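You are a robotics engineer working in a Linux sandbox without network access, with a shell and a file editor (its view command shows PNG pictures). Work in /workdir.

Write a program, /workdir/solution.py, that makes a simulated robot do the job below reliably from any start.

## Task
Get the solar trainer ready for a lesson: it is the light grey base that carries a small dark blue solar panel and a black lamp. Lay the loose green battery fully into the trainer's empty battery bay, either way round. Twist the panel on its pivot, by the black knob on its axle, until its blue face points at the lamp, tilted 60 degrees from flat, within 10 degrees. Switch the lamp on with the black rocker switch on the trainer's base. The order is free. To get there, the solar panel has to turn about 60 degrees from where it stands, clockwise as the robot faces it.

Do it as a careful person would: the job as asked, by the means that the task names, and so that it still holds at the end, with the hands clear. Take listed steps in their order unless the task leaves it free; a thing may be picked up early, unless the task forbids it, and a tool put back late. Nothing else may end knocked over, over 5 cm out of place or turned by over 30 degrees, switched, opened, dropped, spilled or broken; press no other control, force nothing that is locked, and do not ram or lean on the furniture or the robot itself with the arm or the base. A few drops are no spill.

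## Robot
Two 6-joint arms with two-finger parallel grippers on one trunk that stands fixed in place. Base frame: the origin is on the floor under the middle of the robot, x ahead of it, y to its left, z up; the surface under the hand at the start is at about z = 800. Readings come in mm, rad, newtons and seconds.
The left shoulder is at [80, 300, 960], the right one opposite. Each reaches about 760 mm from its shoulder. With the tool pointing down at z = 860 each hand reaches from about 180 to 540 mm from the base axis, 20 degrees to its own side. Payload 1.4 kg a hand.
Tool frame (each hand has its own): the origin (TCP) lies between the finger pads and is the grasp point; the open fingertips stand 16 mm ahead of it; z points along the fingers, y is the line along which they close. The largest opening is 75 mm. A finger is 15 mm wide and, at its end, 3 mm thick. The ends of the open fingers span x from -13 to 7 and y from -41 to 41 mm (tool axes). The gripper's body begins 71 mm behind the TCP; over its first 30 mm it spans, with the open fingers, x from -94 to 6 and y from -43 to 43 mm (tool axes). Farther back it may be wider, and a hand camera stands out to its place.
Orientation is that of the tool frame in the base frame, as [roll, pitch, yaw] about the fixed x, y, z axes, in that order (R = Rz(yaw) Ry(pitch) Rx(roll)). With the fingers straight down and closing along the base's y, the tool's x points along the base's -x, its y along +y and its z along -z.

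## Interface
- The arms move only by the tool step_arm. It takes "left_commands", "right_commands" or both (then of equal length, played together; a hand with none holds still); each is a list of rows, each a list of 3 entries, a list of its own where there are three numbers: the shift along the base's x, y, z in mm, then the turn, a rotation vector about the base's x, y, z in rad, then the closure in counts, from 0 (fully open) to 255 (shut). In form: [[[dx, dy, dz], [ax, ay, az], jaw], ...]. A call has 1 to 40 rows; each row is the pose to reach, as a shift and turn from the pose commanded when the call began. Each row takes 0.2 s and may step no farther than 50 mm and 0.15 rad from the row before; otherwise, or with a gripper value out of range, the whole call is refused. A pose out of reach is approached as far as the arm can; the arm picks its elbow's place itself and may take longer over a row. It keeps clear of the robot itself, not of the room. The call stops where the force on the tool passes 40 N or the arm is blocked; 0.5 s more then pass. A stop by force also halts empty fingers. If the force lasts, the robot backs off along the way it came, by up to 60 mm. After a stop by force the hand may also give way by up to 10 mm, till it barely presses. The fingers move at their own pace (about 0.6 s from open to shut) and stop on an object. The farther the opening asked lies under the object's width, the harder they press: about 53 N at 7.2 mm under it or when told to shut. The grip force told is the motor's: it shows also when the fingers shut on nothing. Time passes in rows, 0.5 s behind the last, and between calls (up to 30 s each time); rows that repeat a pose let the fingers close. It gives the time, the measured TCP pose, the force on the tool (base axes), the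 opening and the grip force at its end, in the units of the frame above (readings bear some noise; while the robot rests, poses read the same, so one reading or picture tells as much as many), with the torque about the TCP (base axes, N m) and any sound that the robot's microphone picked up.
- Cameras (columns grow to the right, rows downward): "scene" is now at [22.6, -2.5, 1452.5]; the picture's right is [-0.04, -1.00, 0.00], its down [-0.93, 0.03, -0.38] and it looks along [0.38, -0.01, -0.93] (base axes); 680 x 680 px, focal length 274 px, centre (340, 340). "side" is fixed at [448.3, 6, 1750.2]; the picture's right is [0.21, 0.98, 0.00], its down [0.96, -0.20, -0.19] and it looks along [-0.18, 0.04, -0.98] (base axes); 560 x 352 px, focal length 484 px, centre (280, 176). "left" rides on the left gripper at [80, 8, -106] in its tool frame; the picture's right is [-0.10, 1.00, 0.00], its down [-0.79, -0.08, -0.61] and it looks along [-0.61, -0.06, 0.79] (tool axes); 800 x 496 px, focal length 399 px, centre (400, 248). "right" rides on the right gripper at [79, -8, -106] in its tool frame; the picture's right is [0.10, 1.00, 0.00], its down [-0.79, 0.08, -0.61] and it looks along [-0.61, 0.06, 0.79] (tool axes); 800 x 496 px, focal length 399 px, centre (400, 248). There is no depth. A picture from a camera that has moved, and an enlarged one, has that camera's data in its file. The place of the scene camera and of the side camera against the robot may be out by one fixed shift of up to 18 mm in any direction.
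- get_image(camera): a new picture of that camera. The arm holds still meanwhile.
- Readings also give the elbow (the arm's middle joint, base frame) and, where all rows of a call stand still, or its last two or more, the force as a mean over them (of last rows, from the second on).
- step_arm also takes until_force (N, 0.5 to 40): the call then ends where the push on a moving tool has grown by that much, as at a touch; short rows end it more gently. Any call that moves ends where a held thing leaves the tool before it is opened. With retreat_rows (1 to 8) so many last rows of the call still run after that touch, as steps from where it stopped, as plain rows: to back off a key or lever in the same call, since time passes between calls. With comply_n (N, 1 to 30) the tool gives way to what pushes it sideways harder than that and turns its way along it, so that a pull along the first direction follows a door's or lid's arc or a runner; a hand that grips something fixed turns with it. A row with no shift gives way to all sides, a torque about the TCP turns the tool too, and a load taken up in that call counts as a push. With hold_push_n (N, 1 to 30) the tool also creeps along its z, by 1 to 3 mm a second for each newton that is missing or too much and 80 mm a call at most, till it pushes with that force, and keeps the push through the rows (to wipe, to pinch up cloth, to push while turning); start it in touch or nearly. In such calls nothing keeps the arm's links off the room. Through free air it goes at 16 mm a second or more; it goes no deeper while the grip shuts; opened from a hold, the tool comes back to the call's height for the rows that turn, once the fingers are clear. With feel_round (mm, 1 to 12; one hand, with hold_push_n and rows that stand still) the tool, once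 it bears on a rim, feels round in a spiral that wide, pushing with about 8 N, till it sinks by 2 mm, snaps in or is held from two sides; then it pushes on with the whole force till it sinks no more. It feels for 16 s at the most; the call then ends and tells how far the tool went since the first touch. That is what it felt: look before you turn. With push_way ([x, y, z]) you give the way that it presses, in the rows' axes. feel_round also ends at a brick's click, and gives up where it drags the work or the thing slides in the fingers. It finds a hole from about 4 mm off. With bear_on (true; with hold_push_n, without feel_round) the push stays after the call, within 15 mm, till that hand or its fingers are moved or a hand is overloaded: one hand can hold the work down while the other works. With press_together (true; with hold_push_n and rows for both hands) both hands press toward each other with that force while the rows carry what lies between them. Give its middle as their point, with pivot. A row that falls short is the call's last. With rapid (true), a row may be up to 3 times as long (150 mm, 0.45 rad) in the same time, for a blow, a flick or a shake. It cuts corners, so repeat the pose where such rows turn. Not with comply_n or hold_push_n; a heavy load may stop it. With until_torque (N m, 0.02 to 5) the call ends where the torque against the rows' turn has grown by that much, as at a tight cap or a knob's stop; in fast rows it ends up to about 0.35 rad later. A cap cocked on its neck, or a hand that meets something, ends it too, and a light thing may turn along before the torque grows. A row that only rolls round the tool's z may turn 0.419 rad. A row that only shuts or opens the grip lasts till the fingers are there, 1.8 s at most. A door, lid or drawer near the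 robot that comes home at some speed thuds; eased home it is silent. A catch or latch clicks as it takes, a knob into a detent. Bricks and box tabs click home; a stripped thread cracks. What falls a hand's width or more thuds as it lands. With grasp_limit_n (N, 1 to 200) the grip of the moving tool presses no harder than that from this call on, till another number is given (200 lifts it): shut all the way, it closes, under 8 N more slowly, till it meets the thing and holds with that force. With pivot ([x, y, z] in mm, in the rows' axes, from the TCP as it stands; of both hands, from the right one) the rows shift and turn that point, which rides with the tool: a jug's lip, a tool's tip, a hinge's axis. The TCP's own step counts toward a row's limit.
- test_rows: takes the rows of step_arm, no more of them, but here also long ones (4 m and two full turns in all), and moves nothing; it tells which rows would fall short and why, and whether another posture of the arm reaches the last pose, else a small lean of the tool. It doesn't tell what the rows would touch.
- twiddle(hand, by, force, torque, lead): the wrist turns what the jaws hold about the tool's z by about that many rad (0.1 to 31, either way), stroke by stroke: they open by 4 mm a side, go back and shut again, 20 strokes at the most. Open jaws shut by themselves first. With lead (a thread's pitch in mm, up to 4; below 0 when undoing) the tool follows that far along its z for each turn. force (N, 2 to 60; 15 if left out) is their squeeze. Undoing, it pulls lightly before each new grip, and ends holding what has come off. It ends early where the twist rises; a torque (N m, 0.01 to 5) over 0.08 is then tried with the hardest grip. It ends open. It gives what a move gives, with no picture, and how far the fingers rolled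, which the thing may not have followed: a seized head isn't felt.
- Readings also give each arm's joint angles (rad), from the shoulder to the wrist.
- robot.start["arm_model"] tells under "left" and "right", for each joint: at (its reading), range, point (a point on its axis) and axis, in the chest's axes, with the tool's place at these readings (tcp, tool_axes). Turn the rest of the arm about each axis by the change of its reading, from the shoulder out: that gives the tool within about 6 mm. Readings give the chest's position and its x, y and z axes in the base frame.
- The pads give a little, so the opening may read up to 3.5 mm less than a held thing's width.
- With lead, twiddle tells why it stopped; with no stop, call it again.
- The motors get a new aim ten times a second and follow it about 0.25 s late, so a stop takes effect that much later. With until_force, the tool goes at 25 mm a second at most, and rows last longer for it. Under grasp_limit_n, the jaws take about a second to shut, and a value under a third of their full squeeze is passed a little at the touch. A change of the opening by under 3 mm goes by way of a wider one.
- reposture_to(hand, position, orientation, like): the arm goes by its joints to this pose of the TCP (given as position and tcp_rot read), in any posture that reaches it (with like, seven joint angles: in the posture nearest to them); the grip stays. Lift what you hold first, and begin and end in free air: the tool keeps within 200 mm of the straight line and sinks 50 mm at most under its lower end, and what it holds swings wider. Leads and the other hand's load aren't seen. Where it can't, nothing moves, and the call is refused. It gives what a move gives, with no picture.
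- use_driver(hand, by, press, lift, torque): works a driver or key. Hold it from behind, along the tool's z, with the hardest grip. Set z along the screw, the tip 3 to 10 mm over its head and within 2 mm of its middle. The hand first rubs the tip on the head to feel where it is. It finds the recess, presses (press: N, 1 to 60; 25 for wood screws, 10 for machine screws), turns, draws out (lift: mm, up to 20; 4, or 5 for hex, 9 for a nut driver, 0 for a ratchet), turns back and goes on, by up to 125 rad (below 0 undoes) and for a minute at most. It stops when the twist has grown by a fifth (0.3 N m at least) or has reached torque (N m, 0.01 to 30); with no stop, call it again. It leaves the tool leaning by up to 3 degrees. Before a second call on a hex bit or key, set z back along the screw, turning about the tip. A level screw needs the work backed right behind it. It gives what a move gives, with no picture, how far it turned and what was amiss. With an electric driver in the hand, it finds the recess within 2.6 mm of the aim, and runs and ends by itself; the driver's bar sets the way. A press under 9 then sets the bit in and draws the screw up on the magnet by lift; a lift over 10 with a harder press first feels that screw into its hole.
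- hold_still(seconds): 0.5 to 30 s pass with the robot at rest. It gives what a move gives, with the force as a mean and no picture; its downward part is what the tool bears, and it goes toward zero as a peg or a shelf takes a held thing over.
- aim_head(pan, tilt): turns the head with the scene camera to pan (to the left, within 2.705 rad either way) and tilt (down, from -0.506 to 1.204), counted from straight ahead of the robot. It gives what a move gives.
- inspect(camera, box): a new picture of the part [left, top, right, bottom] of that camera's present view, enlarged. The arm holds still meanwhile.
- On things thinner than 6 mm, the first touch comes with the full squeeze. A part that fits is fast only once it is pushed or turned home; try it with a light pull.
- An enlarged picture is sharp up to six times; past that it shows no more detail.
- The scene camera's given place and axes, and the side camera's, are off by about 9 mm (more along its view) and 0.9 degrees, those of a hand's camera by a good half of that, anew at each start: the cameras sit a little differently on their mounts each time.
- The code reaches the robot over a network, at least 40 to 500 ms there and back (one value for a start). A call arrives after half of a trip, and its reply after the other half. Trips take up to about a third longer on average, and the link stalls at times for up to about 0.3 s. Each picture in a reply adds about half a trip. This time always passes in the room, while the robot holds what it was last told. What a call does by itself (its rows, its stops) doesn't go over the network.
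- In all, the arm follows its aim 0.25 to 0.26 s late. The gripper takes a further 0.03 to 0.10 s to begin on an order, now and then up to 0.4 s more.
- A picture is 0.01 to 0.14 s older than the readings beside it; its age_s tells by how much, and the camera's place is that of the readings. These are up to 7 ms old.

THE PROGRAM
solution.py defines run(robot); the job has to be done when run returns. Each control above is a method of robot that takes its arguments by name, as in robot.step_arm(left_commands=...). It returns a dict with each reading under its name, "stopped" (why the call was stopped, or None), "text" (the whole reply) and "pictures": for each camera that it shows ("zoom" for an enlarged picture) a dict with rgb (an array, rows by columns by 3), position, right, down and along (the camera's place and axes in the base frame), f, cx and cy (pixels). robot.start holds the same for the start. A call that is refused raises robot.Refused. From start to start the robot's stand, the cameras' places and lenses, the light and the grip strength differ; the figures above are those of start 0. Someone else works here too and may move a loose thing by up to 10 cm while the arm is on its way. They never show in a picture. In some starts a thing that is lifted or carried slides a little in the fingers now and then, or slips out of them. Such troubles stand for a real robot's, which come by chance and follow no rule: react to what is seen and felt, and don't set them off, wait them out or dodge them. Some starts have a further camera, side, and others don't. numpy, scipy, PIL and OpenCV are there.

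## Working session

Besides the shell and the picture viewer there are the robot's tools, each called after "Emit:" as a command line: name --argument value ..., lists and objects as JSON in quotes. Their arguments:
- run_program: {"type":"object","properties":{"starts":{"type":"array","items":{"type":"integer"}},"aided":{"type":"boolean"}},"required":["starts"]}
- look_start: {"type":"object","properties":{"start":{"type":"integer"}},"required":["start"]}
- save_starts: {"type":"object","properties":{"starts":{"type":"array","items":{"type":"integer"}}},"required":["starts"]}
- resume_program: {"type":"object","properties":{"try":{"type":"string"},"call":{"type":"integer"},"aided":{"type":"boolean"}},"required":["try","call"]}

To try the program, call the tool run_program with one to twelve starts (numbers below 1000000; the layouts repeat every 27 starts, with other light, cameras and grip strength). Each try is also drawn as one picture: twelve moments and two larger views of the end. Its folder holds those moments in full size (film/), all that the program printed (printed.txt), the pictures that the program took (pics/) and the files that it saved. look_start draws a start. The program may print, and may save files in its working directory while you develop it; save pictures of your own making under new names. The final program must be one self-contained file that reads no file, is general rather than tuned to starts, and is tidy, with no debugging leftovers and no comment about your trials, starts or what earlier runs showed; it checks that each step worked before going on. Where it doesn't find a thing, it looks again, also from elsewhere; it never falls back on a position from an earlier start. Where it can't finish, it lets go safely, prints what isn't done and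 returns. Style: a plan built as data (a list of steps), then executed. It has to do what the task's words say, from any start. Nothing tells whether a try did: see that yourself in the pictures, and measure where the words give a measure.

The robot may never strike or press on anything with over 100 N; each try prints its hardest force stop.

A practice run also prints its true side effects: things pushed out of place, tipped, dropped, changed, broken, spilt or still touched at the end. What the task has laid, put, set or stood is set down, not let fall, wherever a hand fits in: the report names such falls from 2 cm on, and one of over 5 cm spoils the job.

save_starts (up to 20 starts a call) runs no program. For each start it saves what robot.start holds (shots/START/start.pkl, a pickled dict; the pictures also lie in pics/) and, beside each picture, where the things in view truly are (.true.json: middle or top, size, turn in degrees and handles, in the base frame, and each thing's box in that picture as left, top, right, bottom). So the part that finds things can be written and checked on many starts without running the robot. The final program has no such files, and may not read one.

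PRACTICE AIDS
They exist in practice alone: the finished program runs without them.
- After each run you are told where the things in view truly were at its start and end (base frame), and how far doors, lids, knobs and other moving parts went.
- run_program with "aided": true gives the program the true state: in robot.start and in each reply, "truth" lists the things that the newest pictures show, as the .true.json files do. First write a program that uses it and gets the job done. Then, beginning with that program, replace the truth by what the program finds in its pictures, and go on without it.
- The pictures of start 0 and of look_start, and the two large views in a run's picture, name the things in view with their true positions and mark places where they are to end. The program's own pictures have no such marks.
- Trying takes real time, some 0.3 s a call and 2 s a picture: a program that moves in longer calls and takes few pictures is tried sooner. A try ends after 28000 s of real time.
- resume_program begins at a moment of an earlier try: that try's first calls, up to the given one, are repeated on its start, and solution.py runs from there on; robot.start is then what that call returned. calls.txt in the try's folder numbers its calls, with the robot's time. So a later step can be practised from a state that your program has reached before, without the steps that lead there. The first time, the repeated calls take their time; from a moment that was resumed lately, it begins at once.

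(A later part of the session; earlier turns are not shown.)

```bash
cd /workdir; sed -n 820,1200p solution.py
```

```text
            if np.linalg.norm(patch.p) > 600:
                break
            close = sight._replace(picture=self.enlarged(name, sight.camera, box(patch.p, [90, 90, 20])))
            for rod in self.green_patches(close):
                spread = [10, 10, .3, .15 if rod.p[2] > BASE_SIZE[2] else .02, .4]
                options = [self.fit_cell(close, rod @ Pose(R=about(Z_AXIS, flip)) @ Pose([-GREEN_MIDDLE, 0, 0]), spread)
                           for flip in (0, 180)]
                cell, fit = max(options, key=lambda option: option[1].count)
                if fit.share > .55 and fit.count > 50:
                    return cell
        return None
# ---------------------------------------------------------------- the job

PANEL_GOAL = 60.
KNOB_GRIP = np.array([1., 0., 9.])       # the tool point that grips the knob's axis
KNOB_GAP = 48.                           # the opening round the knob
CELL_GRIP = np.array([-1., 0., 11.])     # the tool point that grips the cell's axis
CELL_GAP = 28.                           # the opening round a cell that lies free
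BAY_LEAN = -17.                          # degrees that the hand leans away from the lamp over the bay
BAY_DIP = 14.                            # degrees that the cell's far end dips as it goes in
LEVEL = (-1.8, 4.5)                      # degrees of slope between which the head's view shows a level cell
HANDOVER = np.array([-135., -165., CELL_RADIUS])      # on the bench before the trainer, in reach of both arms
LOOKOUTS = {'left': Pose([-110, 130, 160], attitude(-25, 10, 0)), 'right': Pose([-120, -240, 150], attitude(25, 10, 0))}


def lowest_tip(tool, width):
    return min(tool(FINGER_END + side * width / 2 * Y_AXIS)[:, 2].min() for side in (-1, 1))


def raised_to(tool, width, height):
    """The pose, lifted as far as the fingertips need to stay above this height."""
    return tool.shifted(max(0, height - lowest_tip(tool, width)) * Z_AXIS)


def slope_of(cell):
    """The degrees by which a cell rises toward the trainer's +x."""
    return np.degrees(np.arcsin(cell.R[2, 0])) * np.sign(cell.R[0, 0])


def is_level(cell):
    return LEVEL[0] < slope_of(cell) < LEVEL[1]


def lies_along_bay(cell):
    return abs(cell.p[0] - BAY[0]) < 16 and abs(cell.p[1] - BAY[1]) < 4 and abs(cell.R[1, 0]) < .17


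class Job:
    def __init__(self, robot):
        self.world = World(robot)
        self.left, self.right = self.world.arms['left'], self.world.arms['right']
        self.cell = None            # where the head last saw the green cell
        self.idle_display = None    # what the display showed before the lamp was on

    def attempt(self, action, *arguments):
        """Tells whether an action came to its end without trouble, and did not answer no."""
        try:
            return action(*arguments) is not False
        except (Trouble, self.world.robot.Refused) as trouble:
            print(f'{action.__name__.replace("_", " ")}: {trouble}')
            return False

    def carry_out(self, step):
        for _ in range(step.tries):
            if self.attempt(step.done, self):
                return True
            self.attempt(step.do, self)
            self.clear_hands()
        return self.attempt(step.done, self)

    # ---- getting ready and getting clear

    def rest_pose(self, arm):
        return self.world.trainer.inverse() @ RESTS[arm.side]

    def is_ready(self):
        return self.idle_display is not None

    def get_ready(self):
        for arm in (self.left, self.right):
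            rest = self.rest_pose(arm)
            arm.move(Pose([*arm.tool.p[:2], rest.p[2] - 30], rest.R), rest, step=25.)
            for pitch in (0, .15, -.2):
                if not arm.mount:
                    arm.settle(rest.nudged([0, 0, 0, 0, pitch, 0]), within=30, rounds=1)
                    self.world.calibrate(arm)
            if not arm.mount:
                raise Trouble(f'the {arm.side} camera does not make out the fingers')
        self.world.find_trainer()
        self.idle_display = self.world.display_face()

    def look_out(self, arm, width):
        """Takes the hand to where its camera sees the whole trainer, which sets the arm's pose right."""
        arm.travel(LOOKOUTS[arm.side], width)
        return self.world.look(arm, afresh=True)

    def let_go(self, arm):
        """Lowers the held cell onto whatever lies under it."""
        try:
            arm.follow(poses_between(arm.tool, arm.tool.shifted(-arm.tool.p[2] * Z_AXIS), 4, 1), until_force=10)
        finally:
            arm.held = None
            arm.grip(20)

    def go_to_rest(self, arm):
        if arm.tool.p[2] < 130 and not self.attempt(arm.withdraw):
            arm.move(arm.tool.shifted(40 * Z_AXIS), step=6.)
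        arm.travel(self.rest_pose(arm))

    def clear_hands(self):
        """Sets down what a hand still holds, and brings both hands to rest."""
        for arm in (self.left, self.right):
            if arm.holds_cell and not self.attempt(self.set_cell_down, arm) and arm.holds_cell:
                self.attempt(self.let_go, arm)
            arm.held = None
            for _ in range(2):
                if self.is_ready() and np.linalg.norm(arm.tool.p - self.rest_pose(arm).p) > 50:
                    self.attempt(self.go_to_rest, arm)

    # ---- the panel

    def panel_is_set(self):
        return bool(abs(self.world.measure_panel() - PANEL_GOAL) < 6)

    def knob_grip(self, arm):
        """The grip on the knob that leaves most room and reach while the panel turns to its angle."""
        panel, options = self.world.panel, []
        for pitch, behind in product((6, 9, 12, 15, 18, 21, 25), (40, 48, 56, 64)):
            grip, *later = [tool_pose(KNOB + 4.5 * X_AXIS, attitude(0, pitch, angle - behind), KNOB_GRIP)
                            for angle in np.linspace(panel, PANEL_GOAL + 3, 3)]
            slack = arm.survey([*later[::-1], grip, backed_off(grip, 50).shifted(10 * Z_AXIS)], KNOB_GAP)[1]
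            room = min(arm.survey([grip], width, ignore=('knob',))[0] for width in (2 * KNOB_RADIUS, KNOB_GAP))
            options.append((min(room, 8) + 60 * min(slack - .17, 0) - .1 * abs(behind - 52), grip))
        score, grip = max(options, key=lambda option: option[0])
        if score < -8:
            raise Trouble('the knob is out of reach')
        return grip

    def turn_knob(self, arm):
        """Turns the gripped knob until the hand's camera sees the panel at its angle."""
        world = self.world
        for _ in range(4):
            angle = np.clip(PANEL_GOAL - world.panel, -40, 40)
            start = arm.tool
            turns = np.radians(np.linspace(0, angle, 2 + int(abs(angle) / 3))[1:])
            arc = [start.nudged([0, 0, 0, part, 0, 0], KNOB) for part in turns]
            arc = [pose for pose in arc if arm.survey([pose], arm.width)[1] > 0]
            if abs(angle) < 2 or not arc:
                break
            arm.move(*arc)
            world.panel += np.degrees(change_between(start, arm.tool)[3])
            world.look(arm, afresh=True, panel_spread=10)

    def twist_panel(self):
        world, arm = self.world, self.left
        self.look_out(arm, KNOB_GAP)
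        grip = self.knob_grip(arm)
        arm.travel(backed_off(grip, 50).shifted(10 * Z_AXIS))
        world.look(arm, afresh=True)
        for distance in (30, 14):
            arm.settle(backed_off(grip, distance), within=2)
            world.look(arm, needed=False)
        arm.settle(grip, within=1.5)
        try:
            arm.grip(0, force=30)
            if abs(arm.width - 2 * KNOB_RADIUS) > 5:
                raise Trouble('the fingers missed the knob')
            world.look(arm, needed=False)
            self.turn_knob(arm)
        finally:
            arm.grip(KNOB_GAP)
            for pose in [backed_off(arm.tool, distance) for distance in (8, 28)]:
                arm.settle(pose, within=2, rounds=1)

    # ---- picking the cell up

    def cell_is_in(self):
        world = self.world
        self.cell = None
        world.overview()
        self.cell = cell = world.spot_cell('scene', Sight(world.picture('scene'), world.head, []))
        return bool(cell and lies_along_bay(cell) and abs(cell.p[0] - BAY[0]) < 4.5 and is_level(cell))

    def seek_cell(self):
        """Looks for the cell with the hands' cameras, from both sides of the trainer."""
        for arm in (self.right, self.left):
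            cell = self.world.spot_cell(arm.side, self.look_out(arm, CELL_GAP))
            self.go_to_rest(arm)
            if cell:
                return cell
        raise Trouble('the cell is not to be seen')

    def cell_grip(self, arm, cell):
        """The best grip on a lying cell, after its score; below zero it is a poor one."""
        options = []
        for flip, pitch, roll in product((0, 180), (27, 34, 21, 14), (0, -7, 7, -14, 14)):
            lengthwise = cell.R @ about(Z_AXIS, flip)
            deep = tool_pose(cell.p, lengthwise @ attitude(0, pitch, roll), CELL_GRIP)
            grip = raised_to(deep, CELL_GAP, cell.p[2] - CELL_RADIUS)
            room, slack = arm.survey([grip.shifted(height * Z_AXIS) for height in (40, 25, 10)], CELL_GAP)
            awkward = .15 * abs(pitch - 27) + .4 * abs(roll) + 15 * max(0, -lengthwise[0, 0])
            failed = 8 * sum(np.linalg.norm(grip(WRIST) - missed(WRIST)) < 15 for missed in arm.missed_grips)
            options.append((10 + 3 * min(room - 9, 0) + 60 * min(slack - .2, 0) - awkward - failed, grip))
        for score, grip in sorted(options, key=lambda option: -option[0]):
            way = [LOOKOUTS[arm.side], grip.shifted(40 * Z_AXIS), grip.shifted([-10, 0, -10])]
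            if score > -25 and arm.reaches(way):
                return score, grip
        return -np.inf, None

    def see_lying_cell(self, arm, guess, doubt):
        cell, fit = self.world.fit_cell(self.world.close_look(arm, guess), guess, np.array([4, 4, 2, .04, .06]) * doubt)
        if fit.share < .35 or fit.count < 35:
            raise Trouble('the cell is no longer where it was')
        return cell

    def see_held_cell(self, arm):
        guess = arm.tool @ arm.held
        cell, fit = self.world.fit_cell(self.world.close_look(arm, guess), guess, [6, 2, 4, .2, .03])
        if not arm.holds_cell or fit.share < .5 or fit.count < 20:
            raise Trouble('the cell is not where the fingers held it')
        arm.held = arm.tool.inverse() @ cell

    def pick_cell(self, arm, cell, grip):
        in_cell = cell.inverse() @ grip
        arm.travel(grip.shifted(40 * Z_AXIS), width=CELL_GAP)
        for patch in self.world.green_patches(self.world.look(arm, afresh=True, needed=False)):
            if np.linalg.norm(patch.p - cell.p) < 30:
                cell = cell.shifted((patch.p - cell([GREEN_MIDDLE, 0, 0])) * [1, 1, 0])
                break
        for height, doubt in ((18, 3), (7, 1), (0, 1)):
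            cell = self.see_lying_cell(arm, cell, doubt)
            arm.settle((cell @ in_cell).shifted(height * Z_AXIS), within=1.5, rounds=2)
        arm.grip(0, force=30)
        arm.held = arm.tool.inverse() @ cell
        if not arm.holds_cell:
            arm.missed_grips.append(grip)
            arm.grip(CELL_GAP)
            raise Trouble('the fingers missed the cell')
        arm.settle(arm.tool.shifted(20 * Z_AXIS), rounds=1)
        self.see_held_cell(arm)

    # ---- laying the cell down

    def laying_pose(self, arm, place, dip, lean):
        """The tool's pose that holds the cell along x, its far end dipped to the level of this place."""
        axis = arm.held.R[:, 0] * -np.sign(arm.held.R[0, 0])
        R = attitude(0, np.clip(np.degrees(np.arctan2(axis[2], -axis[0])) - dip, 3, 36), lean)
        R = about(Z_AXIS, -np.degrees(np.arctan2((R @ axis)[1], (R @ axis)[0]))) @ R
        return tool_pose(place + abs((R @ axis)[2]) * CELL_LENGTH / 2 * Z_AXIS, R, arm.held.p)

    def set_cell_down(self, arm):
        def over_bench(height):
            return raised_to(self.laying_pose(arm, HANDOVER, 0, 0), CELL_GAP, 0).shifted(height * Z_AXIS)

        if arm.survey([arm.tool], arm.width)[0] < 8:
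            arm.settle(arm.tool.shifted(14 * Z_AXIS), rounds=1)
        arm.travel(over_bench(25))
        self.world.look(arm, afresh=True, needed=False)
        self.attempt(self.see_held_cell, arm)
        for height in (8, 0):
            arm.settle(over_bench(height), within=2, rounds=2)
        arm.held = None
        arm.grip(CELL_GAP)

    def bay_pose(self, arm, along, height):
        """The tool's pose that holds the cell with its far end dipped into the bay, shifted along it and up."""
        pose = raised_to(self.laying_pose(arm, BAY + 1.5 * Z_AXIS, BAY_DIP, BAY_LEAN), 18, BAY_RIM + .5)
        cell = pose @ arm.held
        fits = min(arm.survey([pose.shifted(12 * Z_AXIS)], 20)) >= 0
        if not fits or abs(slope_of(cell) + BAY_DIP) > 8 or cell.p[2] > BAY[2] + 16:
            raise Trouble('the cell has slid too far in the fingers')
        return pose.shifted([along, 0, height])

    def put_cell_in_bay(self, arm):
        """Lowers the cell's far end into the bay, slides it up to the bay's end and lets the near end down."""
        arm.travel(self.bay_pose(arm, -95, 10))
        self.world.look(arm, afresh=True)
        self.see_held_cell(arm)
        for along, height, within in ((-90, 13, 4), (-3, 13, 2), (-3, 6, 1.2), (-3, 0, 1.5), (3, 0, 1.5)):
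            for _ in range(2):
                arm.settle(self.bay_pose(arm, along, height), within, rounds=3 if height else 2)
                self.world.look(arm)
                self.see_held_cell(arm)
                miss = self.bay_pose(arm, along, height)(arm.held.p) - arm.tool(arm.held.p)
                if (abs(miss) < np.array([1.5, 1, 2.5]) + within).all():
                    break
        if miss[0] > 4 or abs(miss[1]) > 4 or miss[2] < -7:
            raise Trouble('the cell does not go into the bay')
        arm.held = None
        arm.grip(20)

    def push_cell_home(self, arm, cell):
        """Pushes a cell that rides on an end of the bay along it with shut fingers, until it drops in."""
        way = np.sign(BAY[0] - cell.p[0] if is_level(cell) else -slope_of(cell))
        R = attitude(0, 13, BAY_LEAN)
        edge = FINGER_END[(way * FINGER_END @ R[0]).argmax()] * [1, 0, 1]

        def behind_end(middle, gap, height):
            return tool_pose([middle - way * (CELL_LENGTH / 2 + gap), cell.p[1], height], R, edge)

        arm.travel(tool_pose([-110, BAY[1], 75], R, edge), width=0)
        self.world.look(arm, afresh=True)
        for height in (62, 50, 41):
            arm.settle(behind_end(cell.p[0], 16, height), within=1.5)
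            self.world.look(arm)
        arm.settle(behind_end(BAY[0], 0, 41), within=1.5, rounds=2)
        arm.move(behind_end(BAY[0], 8, 52), step=6.)

    def lay_cell(self):
        """One try: the left hand lays the cell in; where it can't reach it, the right hand first brings it nearer."""
        cell = self.cell or self.seek_cell()
        if lies_along_bay(cell):
            return self.push_cell_home(self.left, cell)
        (score, grip), (other_score, other_grip) = self.cell_grip(self.left, cell), self.cell_grip(self.right, cell)
        if not (grip or other_grip):
            raise Trouble('the cell is out of reach')
        if score < min(5, other_score - 3):
            self.look_out(self.right, CELL_GAP)
            self.pick_cell(self.right, cell, other_grip)
            return self.set_cell_down(self.right)
        self.pick_cell(self.left, cell, grip)
        return self.put_cell_in_bay(self.left)

    # ---- the lamp

    def lamp_is_on(self):
        """The display, which reads zero while the panel is unlit, shows something else."""
        likeness = cv2.matchTemplate(self.world.display_face(), self.idle_display[4:-4, 4:-4], cv2.TM_CCOEFF_NORMED)
        return bool(likeness.max() < .91)

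    def press_switch(self):
        """Presses the rocker's raised end with the shut fingertips, a little farther each time, until it clicks."""
        world, arm = self.world, self.right
        R = attitude(-30, -5, 40)
        heights = FINGER_END @ R[2]
        tip = FINGER_END[heights < heights.min() + 1].mean(0)
        touch = tool_pose(ROCKER([8, 0, 4]), R, tip)
        above = backed_off(touch, 25).shifted(14 * Z_AXIS)
        beside = tool_pose(touch(WRIST) + [-25, -15, 75], attitude(-15, 5, 15), WRIST)
        self.look_out(arm, 0)
        arm.travel(beside)
        world.look(arm, afresh=True)
        world.sounds.clear()
        pushed = 0
        try:
            for pose in (above, touch.shifted(12 * Z_AXIS), touch.shifted(6 * Z_AXIS)):
                arm.settle(pose, within=1.2)
                world.look(arm)
            while 'click' not in world.sounds and pushed < 44 and arm.tool.p[2] > touch.p[2] - 8:
                arm.move(arm.tool.shifted(-4 * Z_AXIS))
                pushed += 4
        finally:
            arm.move(arm.tool.shifted((pushed + 14) * Z_AXIS), step=8.)
            arm.move(above, beside, step=8.)


Step = namedtuple('Step', 'goal do done tries')
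READY = Step('the trainer is found', Job.get_ready, Job.is_ready, 3)
PLAN = [
    Step('the panel faces the lamp at 60 degrees', Job.twist_panel, Job.panel_is_set, 3),
    Step('the green battery lies in its bay', Job.lay_cell, Job.cell_is_in, 7),
    Step('the lamp is on', Job.press_switch, Job.lamp_is_on, 2),
]


def run(robot):
    job = Job(robot)
    undone = [READY, *PLAN]
    if job.carry_out(READY):
        for _ in range(2):
            for step in PLAN:
                if step in undone:
                    job.carry_out(step)
            undone = [step for step in PLAN if not job.attempt(step.done, job)]
            if not undone:
                print('Done: ' + '; '.join(step.goal for step in PLAN))
                return
    print('Not done: ' + '; '.join(step.goal for step in undone))
```

View /workdir/runs/018_start119/film.png

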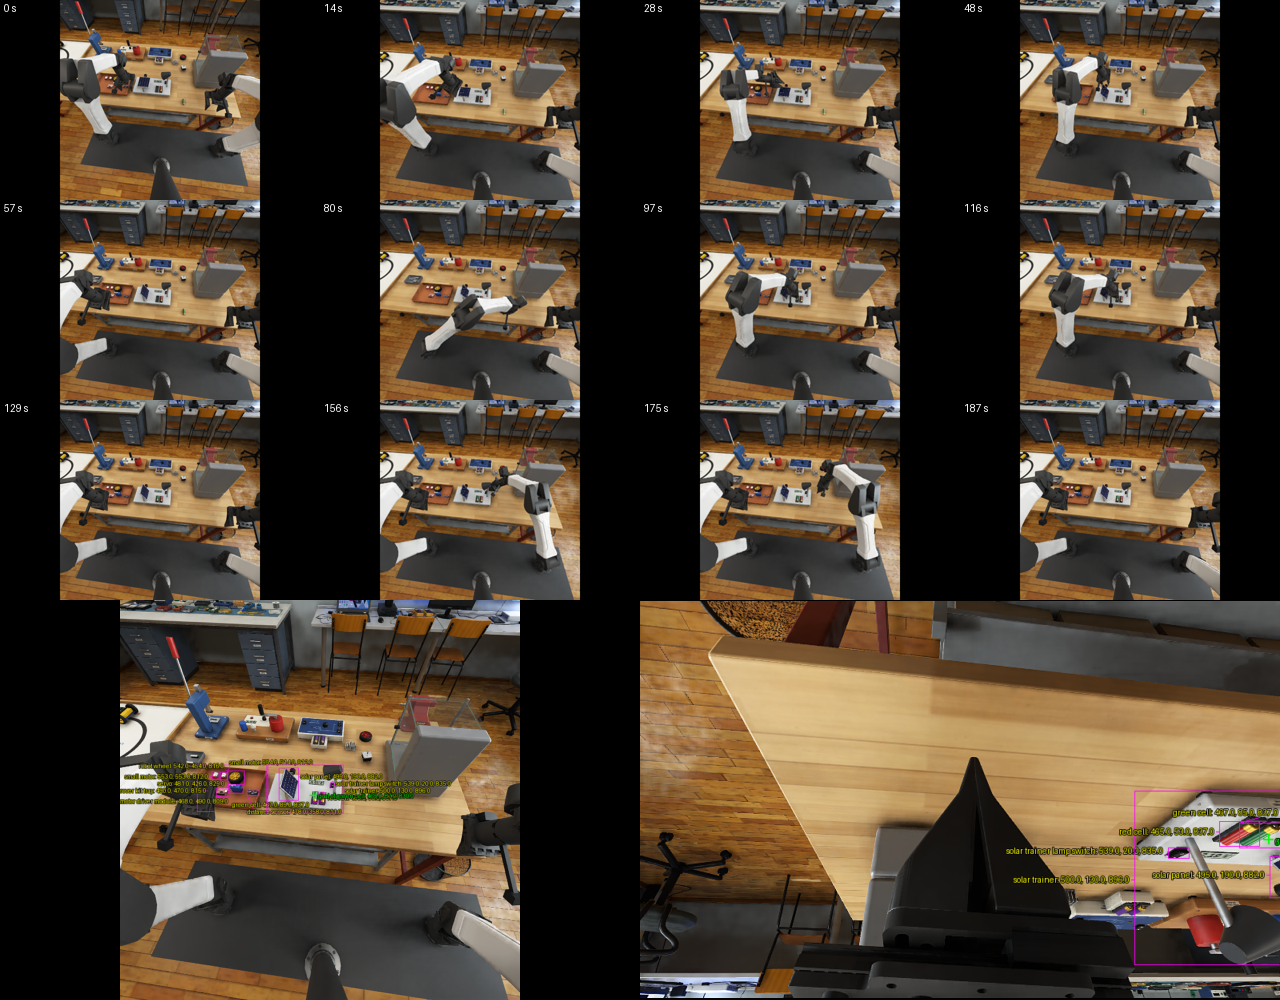

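View /workdir/runs/018_start119/pics/148_zoom.png

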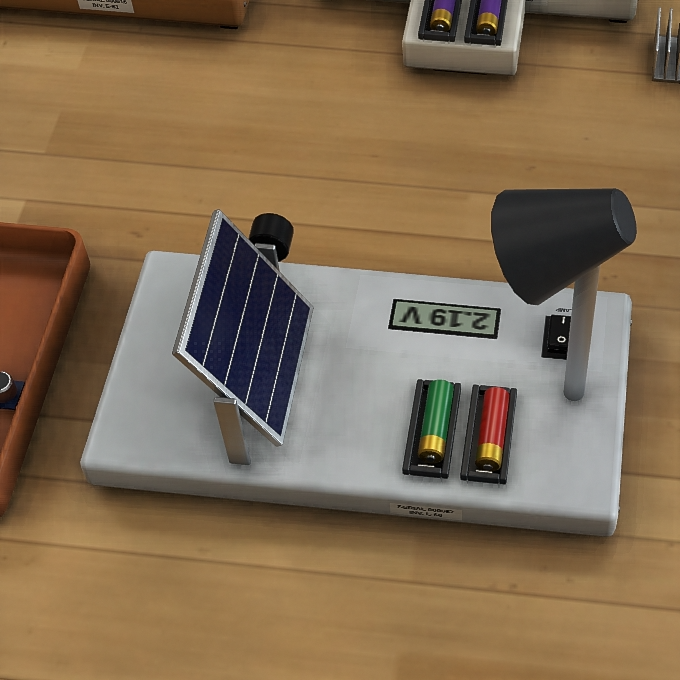

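```bash
cd /workdir; for d in runs/018_start*; do echo "$d $(md5sum < $d/solution.py | cut -c1-8) $(cat $d/printed.txt)"; done
```

```text
runs/018_start108 d439dbd2 Done: the panel faces the lamp at 60 degrees; the green battery lies in its bay; the lamp is on
runs/018_start109 d439dbd2 Done: the panel faces the lamp at 60 degrees; the green battery lies in its bay; the lamp is on
runs/018_start110 d439dbd2 Done: the panel faces the lamp at 60 degrees; the green battery lies in its bay; the lamp is on
runs/018_start111 d439dbd2 Done: the panel faces the lamp at 60 degrees; the green battery lies in its bay; the lamp is on
runs/018_start112 d439dbd2 Done: the panel faces the lamp at 60 degrees; the green battery lies in its bay; the lamp is on
runs/018_start113 d439dbd2 Done: the panel faces the lamp at 60 degrees; the green battery lies in its bay; the lamp is on
runs/018_start114 d439dbd2 Done: the panel faces the lamp at 60 degrees; the green battery lies in its bay; the lamp is on
runs/018_start115 d439dbd2 Done: the panel faces the lamp at 60 degrees; the green battery lies in its bay; the lamp is on
runs/018_start116 d439dbd2 Done: the panel faces the lamp at 60 degrees; the green battery lies in its bay; the lamp is on
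runs/018_start117 d439dbd2 Done: the panel faces the lamp at 60 degrees; the green battery lies in its bay; the lamp is on
runs/018_start118 d439dbd2 Done: the panel faces the lamp at 60 degrees; the green battery lies in its bay; the lamp is on
runs/018_start119 d439dbd2 Done: the panel faces the lamp at 60 degrees; the green battery lies in its bay; the lamp is on
```

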